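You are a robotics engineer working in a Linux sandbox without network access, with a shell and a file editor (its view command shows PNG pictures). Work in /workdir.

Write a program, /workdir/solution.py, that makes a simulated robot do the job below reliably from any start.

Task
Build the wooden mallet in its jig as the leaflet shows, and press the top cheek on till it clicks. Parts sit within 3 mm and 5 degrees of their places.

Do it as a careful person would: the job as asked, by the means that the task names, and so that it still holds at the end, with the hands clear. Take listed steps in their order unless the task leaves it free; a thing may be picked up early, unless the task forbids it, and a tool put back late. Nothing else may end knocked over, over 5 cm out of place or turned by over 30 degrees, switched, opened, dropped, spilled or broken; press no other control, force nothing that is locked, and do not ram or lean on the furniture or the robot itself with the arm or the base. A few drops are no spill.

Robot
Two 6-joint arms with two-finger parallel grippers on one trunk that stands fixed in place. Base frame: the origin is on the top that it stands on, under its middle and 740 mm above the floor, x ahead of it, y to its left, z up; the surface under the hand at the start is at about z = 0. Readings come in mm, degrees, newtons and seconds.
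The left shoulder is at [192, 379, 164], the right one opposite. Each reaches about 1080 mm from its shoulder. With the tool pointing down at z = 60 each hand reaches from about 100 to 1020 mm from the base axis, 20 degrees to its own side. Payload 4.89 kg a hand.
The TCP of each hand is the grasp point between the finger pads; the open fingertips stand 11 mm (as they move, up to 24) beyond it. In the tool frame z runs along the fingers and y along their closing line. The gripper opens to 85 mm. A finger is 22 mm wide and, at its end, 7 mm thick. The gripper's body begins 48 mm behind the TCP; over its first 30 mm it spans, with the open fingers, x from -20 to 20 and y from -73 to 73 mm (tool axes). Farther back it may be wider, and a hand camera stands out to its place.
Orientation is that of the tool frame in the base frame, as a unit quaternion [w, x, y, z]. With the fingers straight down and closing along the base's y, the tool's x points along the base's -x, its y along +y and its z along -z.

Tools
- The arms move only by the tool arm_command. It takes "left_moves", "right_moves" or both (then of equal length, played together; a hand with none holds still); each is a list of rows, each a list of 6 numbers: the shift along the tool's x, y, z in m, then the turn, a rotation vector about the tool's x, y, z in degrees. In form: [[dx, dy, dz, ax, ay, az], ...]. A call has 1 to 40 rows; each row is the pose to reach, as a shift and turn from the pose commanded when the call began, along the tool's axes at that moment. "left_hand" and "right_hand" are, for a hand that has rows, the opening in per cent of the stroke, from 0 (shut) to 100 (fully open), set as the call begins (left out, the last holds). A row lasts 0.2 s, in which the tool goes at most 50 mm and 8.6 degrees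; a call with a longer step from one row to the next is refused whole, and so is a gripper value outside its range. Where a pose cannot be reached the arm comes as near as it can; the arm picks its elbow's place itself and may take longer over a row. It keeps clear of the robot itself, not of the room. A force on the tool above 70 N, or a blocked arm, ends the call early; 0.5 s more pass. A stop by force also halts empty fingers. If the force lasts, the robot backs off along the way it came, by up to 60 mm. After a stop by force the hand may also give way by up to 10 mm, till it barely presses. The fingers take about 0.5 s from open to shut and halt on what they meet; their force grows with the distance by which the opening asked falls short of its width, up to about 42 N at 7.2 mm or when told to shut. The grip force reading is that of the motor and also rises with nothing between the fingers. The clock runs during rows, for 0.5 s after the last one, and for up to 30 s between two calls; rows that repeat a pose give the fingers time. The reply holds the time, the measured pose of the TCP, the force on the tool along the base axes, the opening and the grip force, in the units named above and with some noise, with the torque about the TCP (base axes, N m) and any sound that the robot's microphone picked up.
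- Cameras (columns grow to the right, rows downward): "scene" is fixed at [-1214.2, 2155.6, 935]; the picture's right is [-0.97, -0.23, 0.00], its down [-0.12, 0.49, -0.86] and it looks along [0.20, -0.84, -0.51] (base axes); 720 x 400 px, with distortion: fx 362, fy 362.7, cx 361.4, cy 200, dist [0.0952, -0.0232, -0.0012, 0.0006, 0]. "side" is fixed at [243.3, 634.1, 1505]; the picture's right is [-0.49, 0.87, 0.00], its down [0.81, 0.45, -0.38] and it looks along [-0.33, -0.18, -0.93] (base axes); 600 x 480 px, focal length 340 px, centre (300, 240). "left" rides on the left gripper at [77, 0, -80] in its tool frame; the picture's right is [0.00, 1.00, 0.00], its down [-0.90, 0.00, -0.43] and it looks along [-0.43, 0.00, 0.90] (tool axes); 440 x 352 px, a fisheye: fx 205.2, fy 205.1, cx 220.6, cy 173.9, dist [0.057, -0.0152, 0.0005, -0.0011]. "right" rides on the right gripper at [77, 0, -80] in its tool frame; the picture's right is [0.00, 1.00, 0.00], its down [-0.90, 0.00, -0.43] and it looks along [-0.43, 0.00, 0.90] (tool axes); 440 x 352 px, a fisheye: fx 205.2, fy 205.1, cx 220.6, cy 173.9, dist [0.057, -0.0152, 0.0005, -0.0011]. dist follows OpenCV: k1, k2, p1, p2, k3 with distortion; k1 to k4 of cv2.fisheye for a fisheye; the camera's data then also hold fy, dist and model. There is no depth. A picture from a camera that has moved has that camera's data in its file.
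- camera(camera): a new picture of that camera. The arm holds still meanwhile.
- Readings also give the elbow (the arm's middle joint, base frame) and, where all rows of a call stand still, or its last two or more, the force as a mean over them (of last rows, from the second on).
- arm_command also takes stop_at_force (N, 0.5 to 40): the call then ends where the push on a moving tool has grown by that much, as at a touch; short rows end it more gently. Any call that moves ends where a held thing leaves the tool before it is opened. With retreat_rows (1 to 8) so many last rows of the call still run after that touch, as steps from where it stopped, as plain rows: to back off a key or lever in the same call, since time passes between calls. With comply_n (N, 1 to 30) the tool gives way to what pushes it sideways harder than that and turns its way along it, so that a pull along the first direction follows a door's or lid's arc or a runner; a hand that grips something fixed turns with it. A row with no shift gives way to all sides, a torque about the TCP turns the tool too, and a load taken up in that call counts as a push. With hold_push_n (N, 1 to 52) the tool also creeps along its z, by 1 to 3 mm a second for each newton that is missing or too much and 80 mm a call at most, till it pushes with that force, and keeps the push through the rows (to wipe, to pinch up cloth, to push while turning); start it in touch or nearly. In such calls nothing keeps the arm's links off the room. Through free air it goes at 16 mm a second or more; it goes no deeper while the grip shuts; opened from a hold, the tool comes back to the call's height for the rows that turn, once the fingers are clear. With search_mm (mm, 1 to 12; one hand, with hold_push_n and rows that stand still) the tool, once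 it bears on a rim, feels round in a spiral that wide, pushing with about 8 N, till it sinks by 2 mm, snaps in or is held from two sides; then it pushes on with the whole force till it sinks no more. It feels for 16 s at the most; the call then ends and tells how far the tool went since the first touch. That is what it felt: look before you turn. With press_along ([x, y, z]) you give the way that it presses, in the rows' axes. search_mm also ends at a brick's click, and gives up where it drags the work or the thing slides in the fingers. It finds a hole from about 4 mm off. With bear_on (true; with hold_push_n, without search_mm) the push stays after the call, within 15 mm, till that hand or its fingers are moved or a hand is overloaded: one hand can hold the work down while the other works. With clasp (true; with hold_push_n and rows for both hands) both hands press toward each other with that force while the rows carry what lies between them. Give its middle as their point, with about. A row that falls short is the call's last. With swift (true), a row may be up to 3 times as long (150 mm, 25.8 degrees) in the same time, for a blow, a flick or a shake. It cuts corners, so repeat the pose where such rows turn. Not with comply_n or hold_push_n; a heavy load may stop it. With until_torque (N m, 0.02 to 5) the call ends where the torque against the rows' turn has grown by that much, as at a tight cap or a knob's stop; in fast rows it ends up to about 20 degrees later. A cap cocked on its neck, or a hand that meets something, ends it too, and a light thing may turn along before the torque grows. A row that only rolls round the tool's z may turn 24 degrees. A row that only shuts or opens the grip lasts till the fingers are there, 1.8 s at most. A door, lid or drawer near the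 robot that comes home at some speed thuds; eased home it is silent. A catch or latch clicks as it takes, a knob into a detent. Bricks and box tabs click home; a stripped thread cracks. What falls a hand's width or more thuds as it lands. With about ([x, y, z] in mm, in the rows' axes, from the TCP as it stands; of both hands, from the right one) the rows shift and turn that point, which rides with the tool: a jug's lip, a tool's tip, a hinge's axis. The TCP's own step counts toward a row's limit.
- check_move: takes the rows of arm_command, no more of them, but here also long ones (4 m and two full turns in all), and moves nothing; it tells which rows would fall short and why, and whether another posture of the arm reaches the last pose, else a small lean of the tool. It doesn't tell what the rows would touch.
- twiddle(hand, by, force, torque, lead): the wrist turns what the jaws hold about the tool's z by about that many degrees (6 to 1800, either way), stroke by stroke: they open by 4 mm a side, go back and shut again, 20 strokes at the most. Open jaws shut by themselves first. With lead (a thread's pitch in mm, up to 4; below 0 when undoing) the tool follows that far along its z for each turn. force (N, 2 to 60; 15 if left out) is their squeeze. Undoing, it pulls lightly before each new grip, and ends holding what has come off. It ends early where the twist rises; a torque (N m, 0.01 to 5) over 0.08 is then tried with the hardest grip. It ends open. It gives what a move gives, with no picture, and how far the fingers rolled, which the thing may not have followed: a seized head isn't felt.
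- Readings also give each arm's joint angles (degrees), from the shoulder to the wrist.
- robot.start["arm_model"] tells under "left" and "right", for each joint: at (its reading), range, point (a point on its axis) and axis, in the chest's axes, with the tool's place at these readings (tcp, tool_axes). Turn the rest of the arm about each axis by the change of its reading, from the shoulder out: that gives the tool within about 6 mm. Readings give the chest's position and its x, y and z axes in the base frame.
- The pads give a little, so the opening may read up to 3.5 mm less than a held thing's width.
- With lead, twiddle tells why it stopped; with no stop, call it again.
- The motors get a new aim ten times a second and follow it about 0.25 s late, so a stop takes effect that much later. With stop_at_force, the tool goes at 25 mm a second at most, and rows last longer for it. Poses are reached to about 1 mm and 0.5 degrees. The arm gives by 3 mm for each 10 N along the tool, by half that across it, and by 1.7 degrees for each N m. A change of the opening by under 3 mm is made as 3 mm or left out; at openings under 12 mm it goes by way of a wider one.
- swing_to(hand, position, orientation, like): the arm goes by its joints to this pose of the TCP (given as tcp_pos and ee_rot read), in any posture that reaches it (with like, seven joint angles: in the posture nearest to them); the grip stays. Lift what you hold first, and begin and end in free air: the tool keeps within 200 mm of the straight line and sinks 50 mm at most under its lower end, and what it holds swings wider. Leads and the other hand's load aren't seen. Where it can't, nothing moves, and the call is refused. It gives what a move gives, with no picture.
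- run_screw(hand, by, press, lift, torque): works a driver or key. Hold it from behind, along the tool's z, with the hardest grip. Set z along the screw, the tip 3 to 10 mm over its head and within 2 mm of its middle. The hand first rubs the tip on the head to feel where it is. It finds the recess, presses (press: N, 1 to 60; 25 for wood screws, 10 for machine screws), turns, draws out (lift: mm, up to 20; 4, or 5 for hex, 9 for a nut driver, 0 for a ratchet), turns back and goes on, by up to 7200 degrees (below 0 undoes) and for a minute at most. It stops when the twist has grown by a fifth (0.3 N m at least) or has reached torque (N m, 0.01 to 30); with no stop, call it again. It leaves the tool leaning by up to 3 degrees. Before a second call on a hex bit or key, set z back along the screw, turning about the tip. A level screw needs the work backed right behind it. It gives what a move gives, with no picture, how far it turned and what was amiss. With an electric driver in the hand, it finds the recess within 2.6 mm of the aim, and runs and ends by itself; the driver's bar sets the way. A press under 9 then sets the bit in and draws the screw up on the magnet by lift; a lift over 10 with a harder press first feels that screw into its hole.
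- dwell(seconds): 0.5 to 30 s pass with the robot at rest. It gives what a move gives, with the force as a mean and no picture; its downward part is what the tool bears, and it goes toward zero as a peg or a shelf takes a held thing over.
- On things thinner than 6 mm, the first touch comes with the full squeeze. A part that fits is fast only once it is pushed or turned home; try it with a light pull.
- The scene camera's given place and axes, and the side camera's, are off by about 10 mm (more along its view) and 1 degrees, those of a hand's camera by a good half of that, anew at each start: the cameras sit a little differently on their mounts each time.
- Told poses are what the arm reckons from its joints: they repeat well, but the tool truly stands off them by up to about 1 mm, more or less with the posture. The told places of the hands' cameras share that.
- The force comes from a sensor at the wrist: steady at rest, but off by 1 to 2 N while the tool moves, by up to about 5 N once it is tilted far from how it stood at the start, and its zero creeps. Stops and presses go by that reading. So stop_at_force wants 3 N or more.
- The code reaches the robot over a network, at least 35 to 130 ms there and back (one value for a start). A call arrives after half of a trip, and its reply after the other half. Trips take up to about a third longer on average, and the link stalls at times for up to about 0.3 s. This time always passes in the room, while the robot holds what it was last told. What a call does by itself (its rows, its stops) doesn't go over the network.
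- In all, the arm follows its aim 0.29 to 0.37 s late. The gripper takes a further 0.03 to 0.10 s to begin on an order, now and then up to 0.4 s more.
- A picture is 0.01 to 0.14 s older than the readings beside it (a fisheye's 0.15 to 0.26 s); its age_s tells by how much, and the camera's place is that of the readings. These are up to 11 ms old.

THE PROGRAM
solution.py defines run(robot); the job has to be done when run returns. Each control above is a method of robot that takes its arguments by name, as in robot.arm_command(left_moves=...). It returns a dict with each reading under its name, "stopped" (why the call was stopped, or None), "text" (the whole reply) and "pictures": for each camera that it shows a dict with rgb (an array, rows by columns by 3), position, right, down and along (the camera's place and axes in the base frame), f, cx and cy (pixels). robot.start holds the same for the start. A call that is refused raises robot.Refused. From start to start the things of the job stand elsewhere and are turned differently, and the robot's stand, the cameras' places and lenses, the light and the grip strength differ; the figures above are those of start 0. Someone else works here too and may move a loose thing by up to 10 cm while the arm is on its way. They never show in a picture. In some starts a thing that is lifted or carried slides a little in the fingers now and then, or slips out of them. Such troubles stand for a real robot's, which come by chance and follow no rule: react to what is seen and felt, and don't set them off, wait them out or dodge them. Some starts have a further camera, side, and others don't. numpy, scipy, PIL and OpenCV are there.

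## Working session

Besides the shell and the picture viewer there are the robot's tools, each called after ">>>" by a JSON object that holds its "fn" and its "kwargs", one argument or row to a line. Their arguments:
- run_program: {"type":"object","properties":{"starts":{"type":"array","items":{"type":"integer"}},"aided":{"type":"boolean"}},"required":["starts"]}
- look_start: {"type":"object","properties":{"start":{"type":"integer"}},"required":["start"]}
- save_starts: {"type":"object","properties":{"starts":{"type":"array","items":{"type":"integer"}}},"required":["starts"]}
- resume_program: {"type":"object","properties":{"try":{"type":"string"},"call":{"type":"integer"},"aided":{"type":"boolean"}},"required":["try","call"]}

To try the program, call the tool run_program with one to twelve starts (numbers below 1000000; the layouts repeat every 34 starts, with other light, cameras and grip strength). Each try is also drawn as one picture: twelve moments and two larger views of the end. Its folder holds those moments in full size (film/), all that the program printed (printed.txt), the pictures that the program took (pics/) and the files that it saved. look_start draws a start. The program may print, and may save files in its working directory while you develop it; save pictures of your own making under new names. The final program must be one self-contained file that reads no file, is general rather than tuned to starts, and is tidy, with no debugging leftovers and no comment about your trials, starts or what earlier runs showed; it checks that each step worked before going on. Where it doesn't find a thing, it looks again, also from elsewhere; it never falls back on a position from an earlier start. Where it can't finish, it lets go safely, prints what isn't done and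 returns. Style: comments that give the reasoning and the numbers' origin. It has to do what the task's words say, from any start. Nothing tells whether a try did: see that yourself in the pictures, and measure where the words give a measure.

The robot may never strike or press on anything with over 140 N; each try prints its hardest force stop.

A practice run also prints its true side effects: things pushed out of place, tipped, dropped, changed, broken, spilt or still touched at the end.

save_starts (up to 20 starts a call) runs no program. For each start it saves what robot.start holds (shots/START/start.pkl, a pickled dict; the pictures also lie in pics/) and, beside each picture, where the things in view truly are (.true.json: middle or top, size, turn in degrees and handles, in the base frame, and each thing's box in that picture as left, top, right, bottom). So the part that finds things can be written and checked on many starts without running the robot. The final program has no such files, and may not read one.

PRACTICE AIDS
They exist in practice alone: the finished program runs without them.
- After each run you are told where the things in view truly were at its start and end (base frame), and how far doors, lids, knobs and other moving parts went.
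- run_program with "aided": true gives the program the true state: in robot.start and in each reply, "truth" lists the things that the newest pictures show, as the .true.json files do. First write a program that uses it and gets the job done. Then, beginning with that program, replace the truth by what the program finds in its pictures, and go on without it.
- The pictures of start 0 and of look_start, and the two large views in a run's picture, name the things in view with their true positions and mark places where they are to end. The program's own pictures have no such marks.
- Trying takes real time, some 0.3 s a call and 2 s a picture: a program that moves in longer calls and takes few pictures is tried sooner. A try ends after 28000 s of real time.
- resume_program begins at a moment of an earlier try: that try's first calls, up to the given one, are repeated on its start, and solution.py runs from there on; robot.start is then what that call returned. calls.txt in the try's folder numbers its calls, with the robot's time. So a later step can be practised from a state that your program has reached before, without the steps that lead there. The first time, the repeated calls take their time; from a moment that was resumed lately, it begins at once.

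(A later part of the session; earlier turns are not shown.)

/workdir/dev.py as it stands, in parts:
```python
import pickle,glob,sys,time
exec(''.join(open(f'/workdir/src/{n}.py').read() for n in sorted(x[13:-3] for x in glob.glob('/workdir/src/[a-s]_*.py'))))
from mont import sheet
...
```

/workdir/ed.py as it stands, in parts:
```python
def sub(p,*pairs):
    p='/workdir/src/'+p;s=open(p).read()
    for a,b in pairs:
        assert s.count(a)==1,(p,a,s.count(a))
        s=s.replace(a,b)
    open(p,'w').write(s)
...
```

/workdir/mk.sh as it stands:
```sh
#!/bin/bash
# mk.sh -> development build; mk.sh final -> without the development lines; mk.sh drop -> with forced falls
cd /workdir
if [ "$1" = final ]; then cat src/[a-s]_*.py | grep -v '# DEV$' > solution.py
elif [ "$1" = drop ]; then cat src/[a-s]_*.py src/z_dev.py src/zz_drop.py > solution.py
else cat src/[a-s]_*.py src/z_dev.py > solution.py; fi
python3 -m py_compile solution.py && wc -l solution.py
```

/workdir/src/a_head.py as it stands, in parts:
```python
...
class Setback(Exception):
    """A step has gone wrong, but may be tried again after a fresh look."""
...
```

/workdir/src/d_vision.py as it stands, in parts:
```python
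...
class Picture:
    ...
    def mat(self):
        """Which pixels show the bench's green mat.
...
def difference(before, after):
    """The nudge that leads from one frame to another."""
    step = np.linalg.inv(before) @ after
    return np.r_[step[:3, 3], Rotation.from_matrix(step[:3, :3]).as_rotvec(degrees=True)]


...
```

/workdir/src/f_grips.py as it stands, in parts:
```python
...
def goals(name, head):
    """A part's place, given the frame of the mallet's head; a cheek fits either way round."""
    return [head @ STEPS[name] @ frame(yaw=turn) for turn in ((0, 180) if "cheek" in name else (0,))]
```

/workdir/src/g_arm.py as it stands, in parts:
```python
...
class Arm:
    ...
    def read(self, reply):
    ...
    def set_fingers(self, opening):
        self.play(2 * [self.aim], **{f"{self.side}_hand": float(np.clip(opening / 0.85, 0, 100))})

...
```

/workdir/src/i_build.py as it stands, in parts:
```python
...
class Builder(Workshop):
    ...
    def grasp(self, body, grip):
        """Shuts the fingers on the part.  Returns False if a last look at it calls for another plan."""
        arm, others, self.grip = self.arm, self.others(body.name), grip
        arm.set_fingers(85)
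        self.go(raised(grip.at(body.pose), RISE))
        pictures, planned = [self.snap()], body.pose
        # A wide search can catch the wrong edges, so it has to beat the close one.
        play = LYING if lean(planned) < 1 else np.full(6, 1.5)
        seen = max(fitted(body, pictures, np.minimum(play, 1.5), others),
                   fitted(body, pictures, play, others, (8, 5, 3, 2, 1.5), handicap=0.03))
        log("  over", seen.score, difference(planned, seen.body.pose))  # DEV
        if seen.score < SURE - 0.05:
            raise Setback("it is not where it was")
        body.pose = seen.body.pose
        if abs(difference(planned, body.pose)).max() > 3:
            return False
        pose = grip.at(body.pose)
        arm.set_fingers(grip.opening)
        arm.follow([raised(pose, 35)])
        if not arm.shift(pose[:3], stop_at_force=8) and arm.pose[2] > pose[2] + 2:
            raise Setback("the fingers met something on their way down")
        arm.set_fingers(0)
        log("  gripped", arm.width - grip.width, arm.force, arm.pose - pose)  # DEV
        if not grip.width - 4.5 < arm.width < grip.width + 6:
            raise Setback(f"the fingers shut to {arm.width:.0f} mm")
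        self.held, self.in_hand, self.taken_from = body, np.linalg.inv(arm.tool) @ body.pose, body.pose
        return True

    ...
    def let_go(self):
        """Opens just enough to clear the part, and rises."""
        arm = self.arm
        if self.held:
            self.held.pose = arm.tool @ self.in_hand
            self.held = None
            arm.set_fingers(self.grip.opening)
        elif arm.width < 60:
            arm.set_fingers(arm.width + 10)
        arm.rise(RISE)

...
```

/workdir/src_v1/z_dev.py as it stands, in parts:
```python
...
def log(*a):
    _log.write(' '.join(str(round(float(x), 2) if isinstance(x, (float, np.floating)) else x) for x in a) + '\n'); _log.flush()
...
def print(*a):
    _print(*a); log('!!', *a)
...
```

View /workdir/runs/030_start211/film.png

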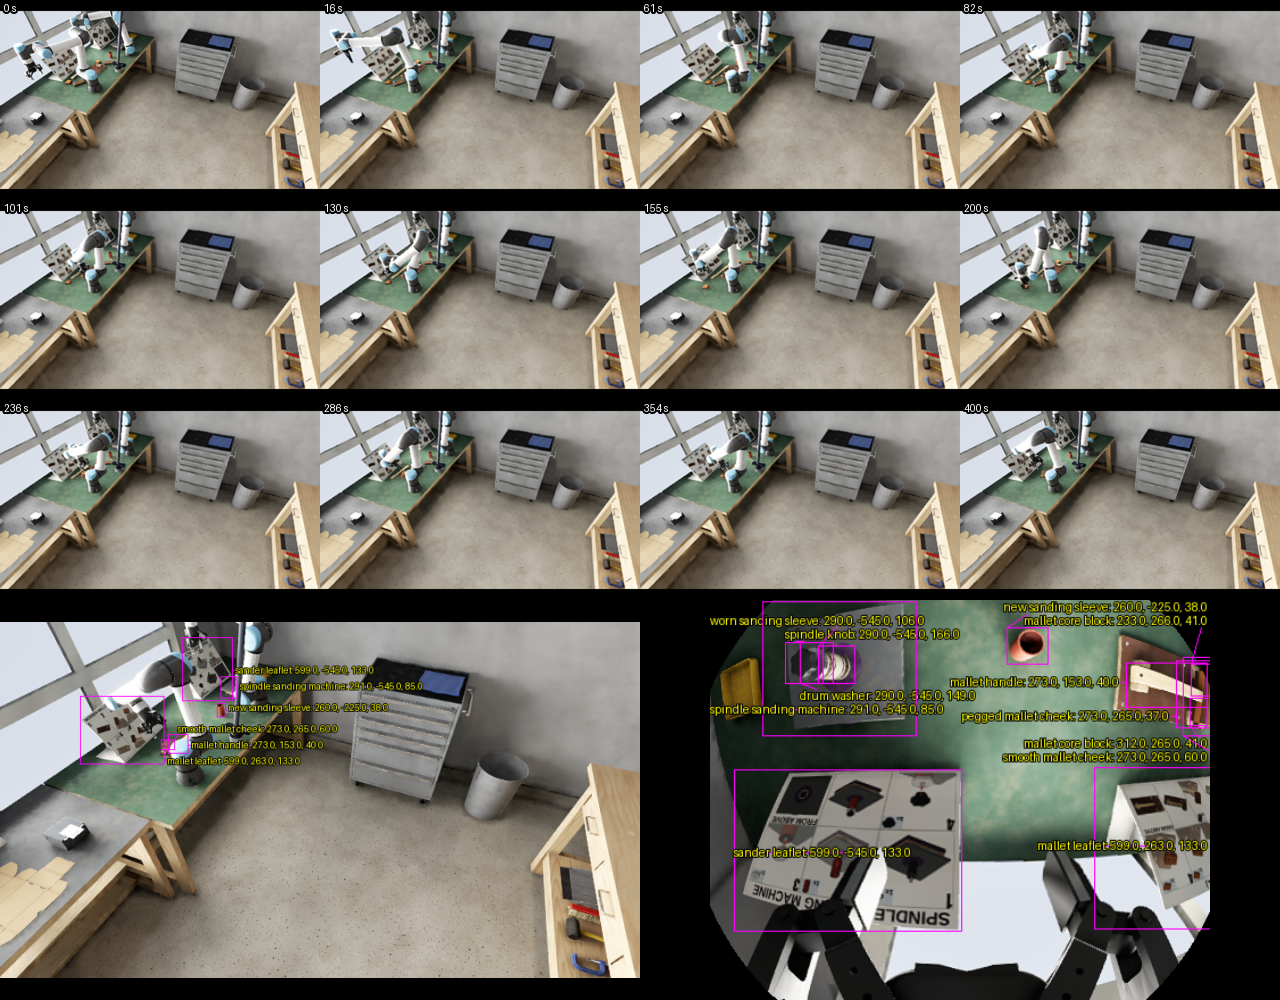

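```bash
cd /workdir && sed -n 55,210p runs/030_start211/calls.txt | awk '{printf "%s:%s%s  ", $1,$2,($4=="camera"?"c":"")} END{print ""}'; ls runs/030_start211/pics | grep png | tr '\n' ' '; cat runs/030_start211/printed.txt; cat src/z_dev.py; cat lg.sh
```

```text
55:121.2  56:123.1  57:123.1c  58:124.2  59:129.7  60:132.6  61:132.6c  62:134.0  63:135.2  64:137.7  65:140.1  66:141.0  67:144.0  68:145.5  69:151.1  70:154.7  71:154.8c  72:159.5  73:159.5c  74:163.1  75:163.1c  76:166.5  77:166.6c  78:170.0  79:170.1c  80:180.0  81:183.2  82:183.2c  83:184.3  84:189.8  85:192.9  86:192.9c  87:194.3  88:195.5  89:198.0  90:199.8  91:199.8c  92:201.5  93:201.6c  94:208.2  95:211.2  96:211.3c  97:214.0  98:214.1c  99:215.9  100:217.2  101:219.7  102:220.9  103:223.2  104:224.4  105:227.8  106:227.9c  107:231.4  108:231.5c  109:234.3  110:236.4  111:236.5c  112:237.6  113:240.7  114:240.8c  115:242.1  116:243.4  117:245.8  118:247.1  119:247.1c  120:248.8  121:248.8c  122:253.2  123:253.3c  124:255.9  125:255.9c  126:258.0  127:259.2  128:261.9  129:263.1  130:265.1  131:266.4  132:270.1  133:270.2c  134:273.8  135:273.8c  136:277.0  137:279.2  138:279.2c  139:280.4  140:285.7  141:285.7c  142:287.0  143:288.3  144:290.7  145:292.5  146:292.6c  147:294.3  148:294.3c  149:297.6  150:297.6c  151:300.2  152:300.3c  153:302.3  154:303.5  155:305.8  156:307.0  157:309.2  158:310.7  159:316.2  160:318.3  161:318.3c  162:321.7  163:321.7c  164:323.9  165:327.3  166:327.4c  167:330.7  168:330.8c  169:332.1  170:334.2  171:334.3c  172:335.4  173:338.7  174:338.8c  175:340.4  176:341.6  177:344.0  178:345.3  179:345.3c  180:347.0  181:347.1c  182:351.4  183:351.5c  184:354.1  185:354.1c  186:356.1  187:357.3  188:359.0  189:360.2  190:362.3  191:363.5  192:367.2  193:367.2c  194:370.8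  195:370.8c  196:373.3  197:375.9  198:378.1  199:380.7  200:383.0  201:384.6  202:388.6  203:388.6c  204:392.0  205:392.1c  206:393.5  207:396.5  208:396.5c  209:400.1  210:400.1c  
000_left.png 000_right.png 000_scene.png 000_side.png 006_left.png 009_left.png 012_left.png 015_left.png 019_left.png 023_left.png 026_left.png 028_left.png 031_left.png 033_left.png 036_left.png 039_left.png 043_left.png 049_left.png 052_left.png 054_left.png 057_left.png 067_left.png 069_left.png 073_left.png 078_left.png 091_left.png 093_left.png 096_left.png 098_left.png 100_left.png 104_left.png 109_left.png 114_left.png 117_left.png 121_left.png 123_left.png 132_left.png 134_left.png 138_left.png 141_left.png 146_left.png 148_left.png 151_left.png 153_left.png 162_left.png 164_left.png 167_left.png 171_left.png 176_left.png 178_left.png 180_left.png 182_left.png 193_left.png 195_left.png 198_left.png 200_left.png 203_left.png 207_left.png 212_left.png 214_left.png 216_left.png 219_left.png 227_left.png 229_left.png 238_left.png 240_left.png 244_left.png 246_left.png far block: the fingers shut to 0 mm
The mallet is built, and its top cheek has clicked.


import pickle as _pk
np.set_printoptions(precision=2, suppress=True, linewidth=200)
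_shots = [0]
_calls = [0]
_log = open('log.txt', 'w')
def log(*a):
    _log.write(' '.join(str(round(float(x), 2) if isinstance(x, (float, np.floating)) else x) for x in a) + '\n'); _log.flush()
_print = print
def print(*a):
    _print(*a); log('!!', *a)
_skip = ('done', 'ok')
_seen = set()
def _fresh(line):
    if 'hardest' not in line: return True
    new = line not in _seen; _seen.add(line); return new
def note(arm, reply):
    _calls[0] += 1
    text = reply.get('text', '')
    for line in text.splitlines():
        if not line.startswith(('left_', 'right_', 'chest', 't:', 'truth', 'left joints', 'right joints')) and 'changed by as much' not in line and not line.startswith(_skip) and _fresh(line) and reply is not arm.robot.start:
            log('    >', reply.get('t'), line[:260])
def dump(b, p):
    arm = b.arm
    d = dict(side=arm.side, rgb=p.rgb.astype(np.uint8), focal=p.focal, centre=p.centre, dist=p.distortion, told=p.told, tool=p.tool, width=arm.width, links=p.links,
             mount=arm.camera.mount.copy(), bodies={k: v.pose.copy() for k, v in b.bodies.items()}, held=b.held and b.held.name, truth=arm.truth, built=list(b.built))
    _pk.dump(d, open(f'shot{_shots[0]:03d}.pkl', 'wb'))
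    _log.write(f'[{_shots[0]}]'); _shots[0] += 1
def true_body(b, body):
    T = getattr(b.arm, 'truth', None)
    if not T: return ''
    T = T['things'] if isinstance(T, dict) else T
    c = apply(body.pose, {'pegged cheek': (0, 0, 24.5), 'far block': (-5.9, 0, 9.5), 'near block': (5.9, 0, 9.5)}.get(body.name, (0, 0, 9.5)))
    t = min(T, key=lambda t: np.linalg.norm(np.array(t['centre']) - c))
    return f"true {((np.array(t['centre']) - c) @ body.pose[:3, :3]).round(1)} tilt {t.get('tilt')}"
#!/bin/bash
# lg.sh run [from] [to]
sed -E 's/ +/ /g; s/\[ /[/g; s/ \]/]/g; s/\.0*([] ])/\1/g' /workdir/runs/$1/log.txt | sed -n "${2:-1},${3:-999}p" | cut -c1-${W:-170}
```

```bash
cd /workdir && cp solution.py final_030.py && cat > solution.py <<'E'
def run(robot):
    s = robot.start
    print(s.get("text"))
    print(s.get("stopped"))
    r = robot.camera(camera="left")
E
python3 - <<'E'
from PIL import Image
ims=[Image.open(f'/workdir/runs/030_start211/pics/{n}_left.png') for n in ('069','073','078','091')]
W=Image.new('RGB',(880,704))
for k,i in enumerate(ims): W.paste(i,((k%2)*440,(k//2)*352))
W.save('/tmp/v.png')
E
head -c 900 runs/030_start211/pics/078_left.json
```

```text
{"position": [450.7, 464.7, 183.3], "right": [0.2854, -0.9585, 0.0029], "down": [-0.9425, -0.2801, 0.1821], "along": [-0.1737, -0.0547, -0.9832], "f": 205.2, "cx": 220.6, "cy": 173.9, "fy": 205.1, "dist": [0.057, -0.0152, 0.0005, -0.0011], "model": "fisheye", "age_s": 0.173}
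```

>>> {"fn": "resume_program", "kwargs": {
  "try": "030_start211",
  "call": 66
}}

```text
start 211: the program ran to its end; ended at 141 s after 1 calls; force stops 1, the hardest at 70 N; side effects: none; picture: runs/031_start211/film.png
truly, at the start (base frame, mm): pegged mallet cheek middle [284.0, 414.0, 25.0], turned -32.0 degrees; mallet core block middle [405.0, 451.0, 10.0], turned 107.0 degrees; mallet core block middle [350.0, -46.0, 10.0], turned -92.0 degrees; mallet handle middle [408.0, 236.0, 9.0], turned -92.0 degrees; smooth mallet cheek middle [197.0, -91.0, 10.0], turned 121.0 degrees; mallet leaflet middle [599.0, 263.0, 133.0], turned -84.0 degrees; label feeder middle [301.0, 1000.0, 38.0], turned -90.0 degrees; new sanding sleeve middle [260.0, -225.0, 38.0], turned -90.0 degrees
truly, at the end (base frame, mm): pegged mallet cheek middle [272.0, 265.0, 37.0], turned -90.0 degrees; mallet core block middle [376.0, 529.0, 10.0], turned 108.0 degrees; mallet core block middle [350.0, -46.0, 10.0], turned -92.0 degrees; mallet handle middle [408.0, 236.0, 9.0], turned -92.0 degrees; smooth mallet cheek middle [197.0, -91.0, 10.0], turned 121.0 degrees; mallet leaflet middle [599.0, 263.0, 133.0], turned -84.0 degrees; spindle knob middle [290.0, -545.0, 166.0], turned -90.0 degrees; drum washer middle [290.0, -545.0, 149.0], turned -90.0 degrees; worn sanding sleeve middle [290.0, -545.0, 106.0], turned -90.0 degrees; new sanding sleeve middle [260.0, -225.0, 38.0], turned -90.0 degrees; sander leaflet middle [599.0, -545.0, 133.0], turned -90.0 degrees; spindle sanding machine middle [291.0, -545.0, 85.0], turned -90.0 degrees
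t: 141.0
left_tcp_pos: [399.3, 449.2, 26.4]
left_ee_rot: [-0.016, 0.982, 0.144, 0.123]
left_contact_force: [-2.7, -0.6, -1.1]
left_mean force: [-4.05, -1.84, 10.55]
left_wrist_torque: [0.06, -0.26, 0.0]
left_width: 0.7
left_grasp_force: 0.7
left_joint angles: [-31.0, -3.1, 0.0, 156.8, 167.5, 86.3, 166.1]
left_elbow: [44.1, 402.1, 587.7]
right_tcp_pos: [430.2, -329.8, 379.8]
right_ee_rot: [0.0, 0.0, 1.0, 0.0]
right_contact_force: [1.1, 0.1, -0.6]
right_mean force: [0.32, -0.16, -0.25]
right_wrist_torque: [0.0, 0.14, 0.0]
right_width: 85.0
right_grasp_force: 0.1
right_joint angles: [-6.9, -18.1, 0.0, 100.2, 82.1, 90.0, -6.9]
right_elbow: [-70.0, -397.0, 568.0]
left joints allow a turn about the tool's z of: [340.0, -10.0]
chest position: [0.1, 0.0, 164.0]
chest axes: [[1.0, 0.0, 0.0], [0.0, 1.0, -0.0001], [0.0, 0.0001, 1.0]]
stops so far: 1, the hardest at 70 N
stopped in row 1 (left hand): the force on the tool passed its limit at 70 N (the readings are from after the stop); the commanded pose is now the measured one
stopped in row 1 (left hand): the force on the tool passed its limit at 70 N (the readings are from after the stop); the commanded pose is now the measured one
```

View /tmp/v.png

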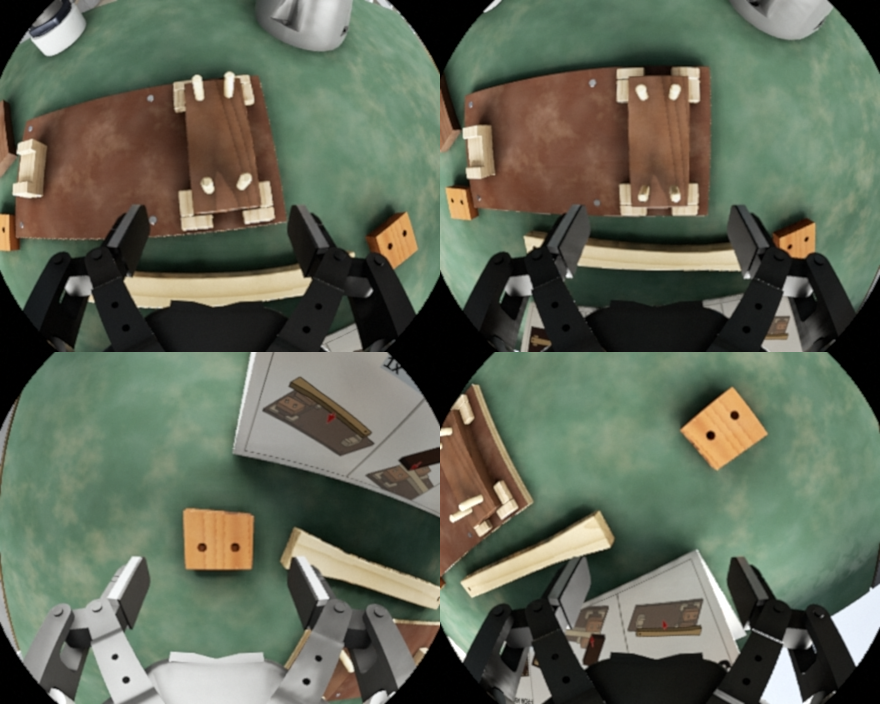

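```bash
cd /workdir && cat > solution.py <<'E'
def run(robot):
    still = [[0, 0, 0, 0, 0, 0]] * 2
    print(robot.start["left_width"])
    for opening in (46, 46, 0):
        r = robot.arm_command(left_moves=still, left_hand=opening / 0.85)
        print(opening, r["t"], r["left_width"], r["left_grasp_force"], r["left_contact_force"], r["stopped"])
E
```

```text
(no output)
```

>>> {"fn": "resume_program", "kwargs": {
  "try": "030_start211",
  "call": 89
}}

```text
start 211: the program ran to its end; ended at 201 s after 3 calls; force stops 1, the hardest at 70 N; side effects: mallet core0 is still touched; picture: runs/032_start211/film.png
truly, at the start (base frame, mm): pegged mallet cheek middle [284.0, 414.0, 25.0], turned -32.0 degrees; mallet core block middle [405.0, 451.0, 10.0], turned 107.0 degrees; mallet core block middle [350.0, -46.0, 10.0], turned -92.0 degrees; mallet handle middle [408.0, 236.0, 9.0], turned -92.0 degrees; smooth mallet cheek middle [197.0, -91.0, 10.0], turned 121.0 degrees; mallet leaflet middle [599.0, 263.0, 133.0], turned -84.0 degrees; label feeder middle [301.0, 1000.0, 38.0], turned -90.0 degrees; new sanding sleeve middle [260.0, -225.0, 38.0], turned -90.0 degrees
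truly, at the end (base frame, mm): pegged mallet cheek middle [272.0, 265.0, 37.0], turned -90.0 degrees; mallet core block middle [376.0, 529.0, 10.0], turned 108.0 degrees; mallet core block middle [350.0, -46.0, 10.0], turned -92.0 degrees; mallet handle middle [408.0, 236.0, 9.0], turned -92.0 degrees; smooth mallet cheek middle [197.0, -91.0, 10.0], turned 121.0 degrees; spindle knob middle [290.0, -545.0, 166.0], turned -90.0 degrees; drum washer middle [290.0, -545.0, 149.0], turned -90.0 degrees; mallet leaflet middle [599.0, 263.0, 133.0], turned -84.0 degrees; worn sanding sleeve middle [290.0, -545.0, 106.0], turned -90.0 degrees; new sanding sleeve middle [260.0, -225.0, 38.0], turned -90.0 degrees; sander leaflet middle [599.0, -545.0, 133.0], turned -90.0 degrees; spindle sanding machine middle [291.0, -545.0, 85.0], turned -90.0 degrees
72.1
46 199.2 58.1 29.0 [-0.2, 0.0, 0.9] None
46 200.2 58.1 29.8 [-0.4, 0.0, 1.3] None
0 201.3 58.1 29.7 [-0.5, -0.5, 1.3] None
```

>>> {"fn": "resume_program", "kwargs": {
  "try": "030_start211",
  "call": 65
}}

```text
start 211: the program ran to its end; ended at 144 s after 3 calls; force stops 1, the hardest at 70 N; side effects: none; picture: runs/033_start211/film.png
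truly, at the start (base frame, mm): pegged mallet cheek middle [284.0, 414.0, 25.0], turned -32.0 degrees; mallet core block middle [405.0, 451.0, 10.0], turned 107.0 degrees; mallet core block middle [350.0, -46.0, 10.0], turned -92.0 degrees; mallet handle middle [408.0, 236.0, 9.0], turned -92.0 degrees; smooth mallet cheek middle [197.0, -91.0, 10.0], turned 121.0 degrees; mallet leaflet middle [599.0, 263.0, 133.0], turned -84.0 degrees; label feeder middle [301.0, 1000.0, 38.0], turned -90.0 degrees; new sanding sleeve middle [260.0, -225.0, 38.0], turned -90.0 degrees
truly, at the end (base frame, mm): pegged mallet cheek middle [272.0, 265.0, 37.0], turned -90.0 degrees; mallet core block middle [376.0, 529.0, 10.0], turned 108.0 degrees; mallet core block middle [350.0, -46.0, 10.0], turned -92.0 degrees; mallet handle middle [408.0, 236.0, 9.0], turned -92.0 degrees; smooth mallet cheek middle [197.0, -91.0, 10.0], turned 121.0 degrees; mallet leaflet middle [599.0, 263.0, 133.0], turned -84.0 degrees; spindle knob middle [290.0, -545.0, 166.0], turned -90.0 degrees; drum washer middle [290.0, -545.0, 149.0], turned -90.0 degrees; worn sanding sleeve middle [290.0, -545.0, 106.0], turned -90.0 degrees; new sanding sleeve middle [260.0, -225.0, 38.0], turned -90.0 degrees; sander leaflet middle [599.0, -545.0, 133.0], turned -90.0 degrees; spindle sanding machine middle [291.0, -545.0, 85.0], turned -90.0 degrees
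0.0
46 140.9 35.7 2.3 [-0.8, -0.2, -0.2] stopped in row 1 (left hand): the force on the tool passed its limit at 70 N (the readings are from after the stop); the commanded pose is now the measured one
46 143.0 45.8 0.2 [-0.5, 0.1, 0.2] None
0 144.4 0.0 24.1 [-0.4, 0.3, -0.1] None
```

```bash
cd /workdir && cat > solution.py <<'E'
def run(robot):
    still = [[0, 0, 0, 0, 0, 0]] * 2
    print(robot.start["left_width"], robot.start["left_tcp_pos"], robot.start["left_contact_force"])
    for opening in (46, 56, 46, 30, 0, 10):
        r = robot.arm_command(left_moves=still, left_hand=opening / 0.85)
        print(opening, r["t"], r["left_width"], r["left_tcp_pos"], r["left_contact_force"], r["stopped"])
E
```

```text
(no output)
```

>>> {"fn": "resume_program", "kwargs": {
  "try": "030_start211",
  "call": 64
}}

```text
start 211: the program ran to its end; ended at 145 s after 6 calls; force stops 0; side effects: none; picture: runs/034_start211/film.png
truly, at the start (base frame, mm): pegged mallet cheek middle [284.0, 414.0, 25.0], turned -32.0 degrees; mallet core block middle [405.0, 451.0, 10.0], turned 107.0 degrees; mallet core block middle [350.0, -46.0, 10.0], turned -92.0 degrees; mallet handle middle [408.0, 236.0, 9.0], turned -92.0 degrees; smooth mallet cheek middle [197.0, -91.0, 10.0], turned 121.0 degrees; mallet leaflet middle [599.0, 263.0, 133.0], turned -84.0 degrees; label feeder middle [301.0, 1000.0, 38.0], turned -90.0 degrees; new sanding sleeve middle [260.0, -225.0, 38.0], turned -90.0 degrees
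truly, at the end (base frame, mm): pegged mallet cheek middle [272.0, 265.0, 37.0], turned -90.0 degrees; mallet core block middle [376.0, 529.0, 10.0], turned 108.0 degrees; mallet core block middle [350.0, -46.0, 10.0], turned -92.0 degrees; mallet handle middle [408.0, 236.0, 9.0], turned -92.0 degrees; smooth mallet cheek middle [197.0, -91.0, 10.0], turned 121.0 degrees; mallet leaflet middle [599.0, 263.0, 133.0], turned -84.0 degrees; spindle knob middle [290.0, -545.0, 166.0], turned -90.0 degrees; drum washer middle [290.0, -545.0, 149.0], turned -90.0 degrees; worn sanding sleeve middle [290.0, -545.0, 106.0], turned -90.0 degrees; new sanding sleeve middle [260.0, -225.0, 38.0], turned -90.0 degrees; sander leaflet middle [599.0, -545.0, 133.0], turned -90.0 degrees; spindle sanding machine middle [291.0, -545.0, 85.0], turned -90.0 degrees
72.4 [400.9, 449.9, 25.3] [-0.9, 0.3, 0.3]
46 138.9 46.5 [400.9, 449.9, 25.3] [-0.8, 0.3, 0.4] None
56 140.1 56.3 [400.9, 449.9, 25.3] [-0.8, 0.4, 0.0] None
46 141.4 46.5 [400.9, 449.9, 25.3] [-0.7, 0.2, 0.0] None
30 142.6 30.4 [400.9, 449.9, 25.6] [-0.7, 0.2, 1.5] None
0 143.8 0.0 [400.8, 450.1, 25.9] [-0.1, 0.4, 1.0] None
10 145.1 9.4 [400.8, 449.8, 26.2] [-1.2, -1.2, 4.3] None
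```

```bash
cd /workdir && cat ed.py && cat > /tmp/e.py <<'E'
from ed import *
import glob
def edit(old, new):
    hits = [f for f in glob.glob('/workdir/src/[a-s]_*.py') if old in open(f).read()]
    assert len(hits) == 1, (hits, old)
    s = open(hits[0]).read(); assert s.count(old) == 1
    open(hits[0], 'w').write(s.replace(old, new))
edit('''        arm.set_fingers(0)
        if not grip.width - 4.5 < arm.width < grip.width + 6:
            raise Setback(f"the fingers shut to {arm.width:.0f} mm")
''', '''        # 12 mm under the width gives the full squeeze (7.2 mm, and 3.5 for the pads' give).  Should the part be
        # gone, fingers that shut all the way would grow 4 mm longer and jam on the mat.
        arm.set_fingers(grip.width - 12)
        if not grip.width - 4.5 < arm.width < grip.width + 6:
            arm.set_fingers(arm.width + 10)
            raise Setback("it is not between the fingers as it should be")
''')
edit('''        """Opens just enough to clear the part, and rises."""
        arm = self.arm
        if self.held:
            self.held.pose = arm.tool @ self.in_hand
            self.held = None
            arm.set_fingers(self.grip.opening)
        elif arm.width < 60:
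            arm.set_fingers(arm.width + 10)
''', '''        """Opens just enough to clear a held part, and rises."""
        arm = self.arm
        if self.held:
            self.held.pose = arm.tool @ self.in_hand
            self.held = None
            arm.set_fingers(self.grip.opening)
''')
E
grep -n -B3 -A6 'arm.set_fingers(0)' src/*.py | sed -n 1,60p; ./py /tmp/e.py; ./mk.sh final; diff final_030.py solution.py
```

```text
def sub(p,*pairs):
    p='/workdir/src/'+p;s=open(p).read()
    for a,b in pairs:
        assert s.count(a)==1,(p,a,s.count(a))
        s=s.replace(a,b)
    open(p,'w').write(s)
def cut(p,a,b,new):
    p='/workdir/src/'+p;s=open(p).read()
    i=s.index(a);j=s.index(b,i+1) if b else len(s)
    open(p,'w').write(s[:i]+new+s[j:])
src/i_build.py-208-        arm.follow([raised(pose, 35)])
src/i_build.py-209-        if not arm.shift(pose[:3], stop_at_force=8) and arm.pose[2] > pose[2] + 2:
src/i_build.py-210-            raise Setback("the fingers met something on their way down")
src/i_build.py:211:        arm.set_fingers(0)
src/i_build.py-212-        log("  gripped", arm.width - grip.width, arm.force, arm.pose - pose)  # DEV
src/i_build.py-213-        if not grip.width - 4.5 < arm.width < grip.width + 6:
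src/i_build.py-214-            raise Setback(f"the fingers shut to {arm.width:.0f} mm")
src/i_build.py-215-        self.held, self.in_hand, self.taken_from = body, np.linalg.inv(arm.tool) @ body.pose, body.pose
src/i_build.py-216-        return True
src/i_build.py-217-
--
src/i_build.py-369-    def touch(self, body, point, onward=np.zeros(3)):
src/i_build.py-370-        """Sets the shut fingertips on a point of a part, with room to go onward.  Returns False if they cannot."""
src/i_build.py-371-        arm = self.arm
src/i_build.py:372:        arm.set_fingers(0)
src/i_build.py-373-        room, outline = self.room(arm, body.name), self.outline()
src/i_build.py-374-        # As upright as the arm can come; when tilted, the fingertips press with a corner.
src/i_build.py-375-        tilts = (*range(0, 32, 4), *range(-8, -56, -8))
src/i_build.py-376-        poses = np.array([(0, 0, 0, yaw, tilt, 0) for tilt in tilts for yaw in (0, 30, -30, 60, -60)], float)
src/i_build.py-377-        poses[:, :3] = point - [apply(tool_frames(pose), [-11 * np.sign(pose[4]), 0, fingertip(0)]) for pose in poses]
src/i_build.py-378-        for ends in (0 * UP, RISE * UP, onward, onward + RISE * UP):
1895 solution.pyTraceback (most recent call last):
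  File "/tmp/e.py", line 8, in <module>
    edit('''        arm.set_fingers(0)
    ~~~~^^^^^^^^^^^^^^^^^^^^^^^^^^^^^^
            if not grip.width - 4.5 < arm.width < grip.width + 6:
            ^^^^^^^^^^^^^^^^^^^^^^^^^^^^^^^^^^^^^^^^^^^^^^^^^^^^^
    ...<6 lines>...
                raise Setback("it is not between the fingers as it should be")
                ^^^^^^^^^^^^^^^^^^^^^^^^^^^^^^^^^^^^^^^^^^^^^^^^^^^^^^^^^^^^^^
    ''')
    ^^^^
  File "/tmp/e.py", line 5, in edit
    assert len(hits) == 1, (hits, old)
           ^^^^^^^^^^^^^^
AssertionError: ([], '        arm.set_fingers(0)\n        if not grip.width - 4.5 < arm.width < grip.width + 6:\n            raise Setback(f"the fingers shut to {arm.width:.0f} mm")\n')
```

```bash
cd /workdir && cat > /tmp/e.py <<'E'
from ed import *
sub('i_build.py',
('''        arm.set_fingers(0)
        log("  gripped"''', '''        # 12 mm under the width gives the full squeeze (7.2 mm, and 3.5 for the pads' give).  Should the part be
        # gone, fingers that shut all the way would grow 4 mm longer and jam on the mat.
        arm.set_fingers(grip.width - 12)
        log("  gripped"'''),
('''            raise Setback(f"the fingers shut to {arm.width:.0f} mm")
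''', '''            arm.set_fingers(arm.width + 10)
            raise Setback("it is not between the fingers as it should be")
'''),
('''"""Opens just enough to clear the part, and rises."""''', '''"""Opens just enough to clear a held part, and rises."""'''),
('''        elif arm.width < 60:
            arm.set_fingers(arm.width + 10)
''', ''))
E
./py /tmp/e.py; ./mk.sh final; diff final_030.py solution.py; grep -n -A8 'def misfit' src/i_build.py; awk 'length>120' solution.py
```

```text
1896 solution.py
1671c1671,1673
<         arm.set_fingers(0)
---
>         # 12 mm under the width gives the full squeeze (7.2 mm, and 3.5 for the pads' give).  Should the part be
>         # gone, fingers that shut all the way would grow 4 mm longer and jam on the mat.
>         arm.set_fingers(grip.width - 12)
1673c1675,1676
<             raise Setback(f"the fingers shut to {arm.width:.0f} mm")
---
>             arm.set_fingers(arm.width + 10)
>             raise Setback("it is not between the fingers as it should be")
1769c1772
<         """Opens just enough to clear the part, and rises."""
---
>         """Opens just enough to clear a held part, and rises."""
1775,1776d1777
<         elif arm.width < 60:
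<             arm.set_fingers(arm.width + 10)
63:    def misfit(self, name):
64-        """The nudge from a part's place to where it is."""
65-        body, head = self.bodies[name], self.bodies["jig"].pose.copy()
66-        if self.built:  # the head has 1.2 mm of play in the jig; halfway is near enough to both
67-            head[:2, 3] = (head[:2, 3] + self.bodies["pegged cheek"].place[:2]) / 2
68-        miss = min((difference(goal, body.pose) for goal in goals(name, head)), key=np.linalg.norm)
69-        log("  misfit", name, miss)  # DEV
70-        return miss
71-
```

```bash
cd /workdir && cat > /tmp/e.py <<'E'
from ed import *
sub('i_build.py',
('''        miss = min((difference(goal, body.pose) for goal in goals(name, head)), key=np.linalg.norm)
        log("  misfit", name, miss)  # DEV
        return miss
''', '''        return min((difference(goal, body.pose) for goal in goals(name, head)), key=np.linalg.norm)
'''))
E
./py /tmp/e.py; cat src/zz_drop.py; ./mk.sh drop; ls -d runs/029* runs/028*
```

```text
def _drop(self, name):
    """Lets the part fall in a random way."""
    rng = self.rng
    if name not in self.bodies: return
    body = self.bodies[name]
    self.find_again(name); body = self.bodies[name]
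    picks = [g for g in self.picks(self.left, body) if abs(tool_pose(g.tool)[4]) < 30]
    if not picks or not self.take(body, picks[0]): return
    arm = self.arm; room = self.room()
    for _ in range(300):
        jig = self.bodies["jig"].place
        xy = jig[:2] + rng.normal(size=2) * [70, 110] + [0, -80] if rng.random() < ON_JIG else body.place[:2] + rng.normal(size=2) * 40
        pose = np.r_[xy, 130 + room.tight[cell_of(xy)] * 0.6, arm.pose[3] + rng.uniform(-60, 60), rng.uniform(0, 40), 0]
        roll = rng.uniform(35, 75) * rng.choice([-1, 1])
        tools = [tool_frames(pose) @ nudge([0, 0, 0, roll * k / 12, 0, 0]) for k in range(13)]
        if not room.allows(pose, self.outline(), True, 90)[0]: continue
        if Posture("left", [tool_pose(t) for t in tools]).clearance(room.others, self.outline().load).min() < MARGIN: continue
        pts = np.vstack([apply(t, np.vstack([self.outline().points, box_points((-50, -50, -340), (50, 50, -160), 30)])) for t in tools[::3]])
        if (pts[:, 2] < room.roomy[cell_of(pts)]).any() or np.linalg.norm(pts[:, :2] - [60, 420], axis=1).min() < 180: continue
        if self.travel(pose): break
    else:
        return self.put_aside()
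    arm.play(tools[1:] + tools[-1:])
    arm.set_fingers(85); body.pose = frame(*xy, 20, heading(body.pose)); self.held = None
    arm.play(tools[::-1])
    log("DROPPED", name, pose, roll)
ON_JIG = 0.6
_build_in = Builder.build_in
def build_in(self, name):
    if not hasattr(self, "rng"): self.rng = np.random.default_rng(int(self.left.robot.start["pictures"]["left"]["rgb"].sum()) + SEED)
    self.mishaps = []
    self.dropped = getattr(self, "dropped", [])
    first = name not in self.dropped; self.dropped.append(name)
    for _ in range(first):
        try: _drop(self, name)
        except Setback as s:
            log("harness", s)
            if not self.still_held(): self.let_go()
    if not self.held: self.find_again(name)
    _build_in(self, name)
Builder.build_in = build_in
SEED = 2
2005 solution.py
runs/028_start140
runs/028_start143
runs/028_start145
runs/028_start148
runs/028_start150
runs/028_start152
runs/028_start157
runs/028_start162
runs/029_start140
runs/029_start141
runs/029_start146
runs/029_start151
runs/029_start154
runs/029_start156
```

>>> {"fn": "run_program", "kwargs": {
  "starts": [141,146,151,154],
  "aided": true
}}

```text
start 141: the program ran to its end; ended at 713 s after 357 calls; force stops 0; side effects: none; picture: runs/035_start141/film.png
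truly, at the start (base frame, mm): pegged mallet cheek middle [63.0, 638.0, 25.0], turned 97.0 degrees; mallet core block middle [325.0, 735.0, 10.0], turned -59.0 degrees; mallet core block middle [417.0, 224.0, 10.0], turned -118.0 degrees; mallet handle middle [438.0, 450.0, 9.0], turned -94.0 degrees; smooth mallet cheek middle [293.0, 210.0, 10.0], turned 13.0 degrees; new sanding sleeve middle [260.0, 75.0, 38.0], turned -90.0 degrees; spindle knob middle [290.0, -245.0, 166.0], turned -90.0 degrees; drum washer middle [290.0, -245.0, 149.0], turned -90.0 degrees; sander leaflet middle [599.0, -245.0, 133.0], turned -90.0 degrees; mallet leaflet middle [592.0, 408.0, 133.0], turned -91.0 degrees; worn sanding sleeve middle [290.0, -245.0, 106.0], turned -90.0 degrees; spindle sanding machine middle [291.0, -245.0, 85.0], turned -90.0 degrees
truly, at the end (base frame, mm): pegged mallet cheek middle [273.0, 566.0, 37.0], turned -90.0 degrees; mallet core block middle [312.0, 566.0, 41.0], turned -90.0 degrees; mallet core block middle [234.0, 566.0, 41.0], turned -90.0 degrees; mallet handle middle [273.0, 453.0, 40.0], turned -90.0 degrees; smooth mallet cheek middle [273.0, 566.0, 60.0], turned -90.0 degrees; spindle knob middle [290.0, -245.0, 166.0], turned -90.0 degrees; drum washer middle [290.0, -245.0, 149.0], turned -90.0 degrees; worn sanding sleeve middle [290.0, -245.0, 106.0], turned -90.0 degrees; sander leaflet middle [599.0, -245.0, 133.0], turned -90.0 degrees; mallet leaflet middle [592.0, 408.0, 133.0], turned -91.0 degrees; spindle sanding machine middle [291.0, -245.0, 85.0], turned -90.0 degrees
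The mallet is built, and its top cheek has clicked.

start 146: the program ran to its end; ended at 843 s after 414 calls; force stops 0; side effects: none; picture: runs/035_start146/film.png
truly, at the start (base frame, mm): pegged mallet cheek middle [127.0, 694.0, 25.0], turned -118.0 degrees; mallet core block middle [282.0, 721.0, 10.0], turned 77.0 degrees; mallet core block middle [363.0, 216.0, 10.0], turned -117.0 degrees; mallet handle middle [398.0, 467.0, 9.0], turned -84.0 degrees; smooth mallet cheek middle [102.0, 252.0, 10.0], turned 132.0 degrees; new sanding sleeve middle [260.0, 75.0, 38.0], turned -90.0 degrees; spindle knob middle [290.0, -245.0, 166.0], turned -90.0 degrees; sander leaflet middle [599.0, -245.0, 133.0], turned -90.0 degrees; drum washer middle [290.0, -245.0, 149.0], turned -90.0 degrees; worn sanding sleeve middle [290.0, -245.0, 106.0], turned -90.0 degrees; spindle sanding machine middle [291.0, -245.0, 85.0], turned -90.0 degrees
truly, at the end (base frame, mm): pegged mallet cheek middle [273.0, 566.0, 37.0], turned -90.0 degrees; mallet core block middle [312.0, 566.0, 41.0], turned -90.0 degrees; mallet core block middle [233.0, 566.0, 41.0], turned -90.0 degrees; mallet handle middle [272.0, 453.0, 40.0], turned -90.0 degrees; smooth mallet cheek middle [273.0, 566.0, 60.0], turned -90.0 degrees; spindle knob middle [290.0, -245.0, 166.0], turned -90.0 degrees; drum washer middle [290.0, -245.0, 149.0], turned -90.0 degrees; worn sanding sleeve middle [290.0, -245.0, 106.0], turned -90.0 degrees; sander leaflet middle [599.0, -245.0, 133.0], turned -90.0 degrees; mallet leaflet middle [584.0, 475.0, 133.0], turned -96.0 degrees; spindle sanding machine middle [291.0, -245.0, 85.0], turned -90.0 degrees
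handle: the arm did not get to its goal (stopped in row 5 (left hand): the held thing left the tool; the commanded pose is now the measured one)
The mallet is built, and its top cheek has clicked.

start 151: the program ran to its end; ended at 707 s after 361 calls; force stops 0; side effects: none; picture: runs/035_start151/film.png
truly, at the start (base frame, mm): pegged mallet cheek middle [86.0, 621.0, 25.0], turned 52.0 degrees; mallet core block middle [381.0, 683.0, 10.0], turned -18.0 degrees; mallet core block middle [287.0, 218.0, 10.0], turned -128.0 degrees; mallet handle middle [417.0, 441.0, 9.0], turned 81.0 degrees; smooth mallet cheek middle [102.0, 194.0, 10.0], turned -45.0 degrees; spindle knob middle [290.0, -245.0, 166.0], turned -90.0 degrees; new sanding sleeve middle [260.0, 75.0, 38.0], turned -90.0 degrees; drum washer middle [290.0, -245.0, 149.0], turned -90.0 degrees; worn sanding sleeve middle [290.0, -245.0, 106.0], turned -90.0 degrees; spindle sanding machine middle [291.0, -245.0, 85.0], turned -90.0 degrees; sander leaflet middle [599.0, -245.0, 133.0], turned -90.0 degrees
truly, at the end (base frame, mm): pegged mallet cheek middle [273.0, 566.0, 37.0], turned -90.0 degrees; mallet core block middle [312.0, 566.0, 41.0], turned -90.0 degrees; mallet core block middle [233.0, 566.0, 41.0], turned -90.0 degrees; mallet handle middle [273.0, 452.0, 40.0], turned -90.0 degrees; smooth mallet cheek middle [273.0, 566.0, 60.0], turned -90.0 degrees; spindle knob middle [290.0, -245.0, 166.0], turned -90.0 degrees; drum washer middle [290.0, -245.0, 149.0], turned -90.0 degrees; mallet leaflet middle [596.0, 505.0, 133.0], turned -94.0 degrees; worn sanding sleeve middle [290.0, -245.0, 106.0], turned -90.0 degrees; sander leaflet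 middle [599.0, -245.0, 133.0], turned -90.0 degrees; spindle sanding machine middle [291.0, -245.0, 85.0], turned -90.0 degrees
The mallet is built, and its top cheek has clicked.

start 154: the program ran to its end; ended at 782 s after 386 calls; force stops 0; side effects: none; picture: runs/035_start154/film.png
truly, at the start (base frame, mm): pegged mallet cheek middle [88.0, 697.0, 25.0], turned -154.0 degrees; mallet core block middle [296.0, 841.0, 10.0], turned 88.0 degrees; mallet core block middle [322.0, 162.0, 10.0], turned -95.0 degrees; mallet handle middle [401.0, 542.0, 9.0], turned -94.0 degrees; smooth mallet cheek middle [84.0, 223.0, 10.0], turned 180.0 degrees; new sanding sleeve middle [260.0, 75.0, 38.0], turned -90.0 degrees; spindle knob middle [290.0, -245.0, 166.0], turned -90.0 degrees; drum washer middle [290.0, -245.0, 149.0], turned -90.0 degrees; worn sanding sleeve middle [290.0, -245.0, 106.0], turned -90.0 degrees; spindle sanding machine middle [291.0, -245.0, 85.0], turned -90.0 degrees; mallet leaflet middle [592.0, 363.0, 133.0], turned -97.0 degrees; sander leaflet middle [599.0, -245.0, 133.0], turned -90.0 degrees
truly, at the end (base frame, mm): pegged mallet cheek middle [273.0, 566.0, 37.0], turned 90.0 degrees; mallet core block middle [312.0, 565.0, 41.0], turned -90.0 degrees; mallet core block middle [233.0, 566.0, 41.0], turned -90.0 degrees; mallet handle middle [271.0, 453.0, 40.0], turned -90.0 degrees; smooth mallet cheek middle [273.0, 566.0, 60.0], turned -90.0 degrees; spindle knob middle [290.0, -245.0, 166.0], turned -90.0 degrees; drum washer middle [290.0, -245.0, 149.0], turned -90.0 degrees; worn sanding sleeve middle [290.0, -245.0, 106.0], turned -90.0 degrees; sander leaflet middle [599.0,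 -245.0, 133.0], turned -90.0 degrees; spindle sanding machine middle [291.0, -245.0, 85.0], turned -90.0 degrees; mallet leaflet middle [592.0, 363.0, 133.0], turned -97.0 degrees
The mallet is built, and its top cheek has clicked.
```

```bash
cd /workdir && grep -h 'gripped' runs/035_*/log.txt | awk '{print $2}' | sort -n | sed -n '1p;$p'; grep -c 'DROPPED' runs/035_*/log.txt; ./mk.sh final && awk 'length>120' solution.py; grep -nE 'DEV|[^.]log\(|truth|np\.save|open\(|imwrite|pickle' solution.py; python3 -m pyflakes solution.py 2>&1 | head; md5sum solution.py
```

```text
-0.45
0.0
runs/035_start141/log.txt:5
runs/035_start146/log.txt:4
runs/035_start151/log.txt:3
runs/035_start154/log.txt:4
1895 solution.py
python3.13: No module named pyflakes
66cd27e1ede48df24a68f2cc7900acd2  solution.py
```

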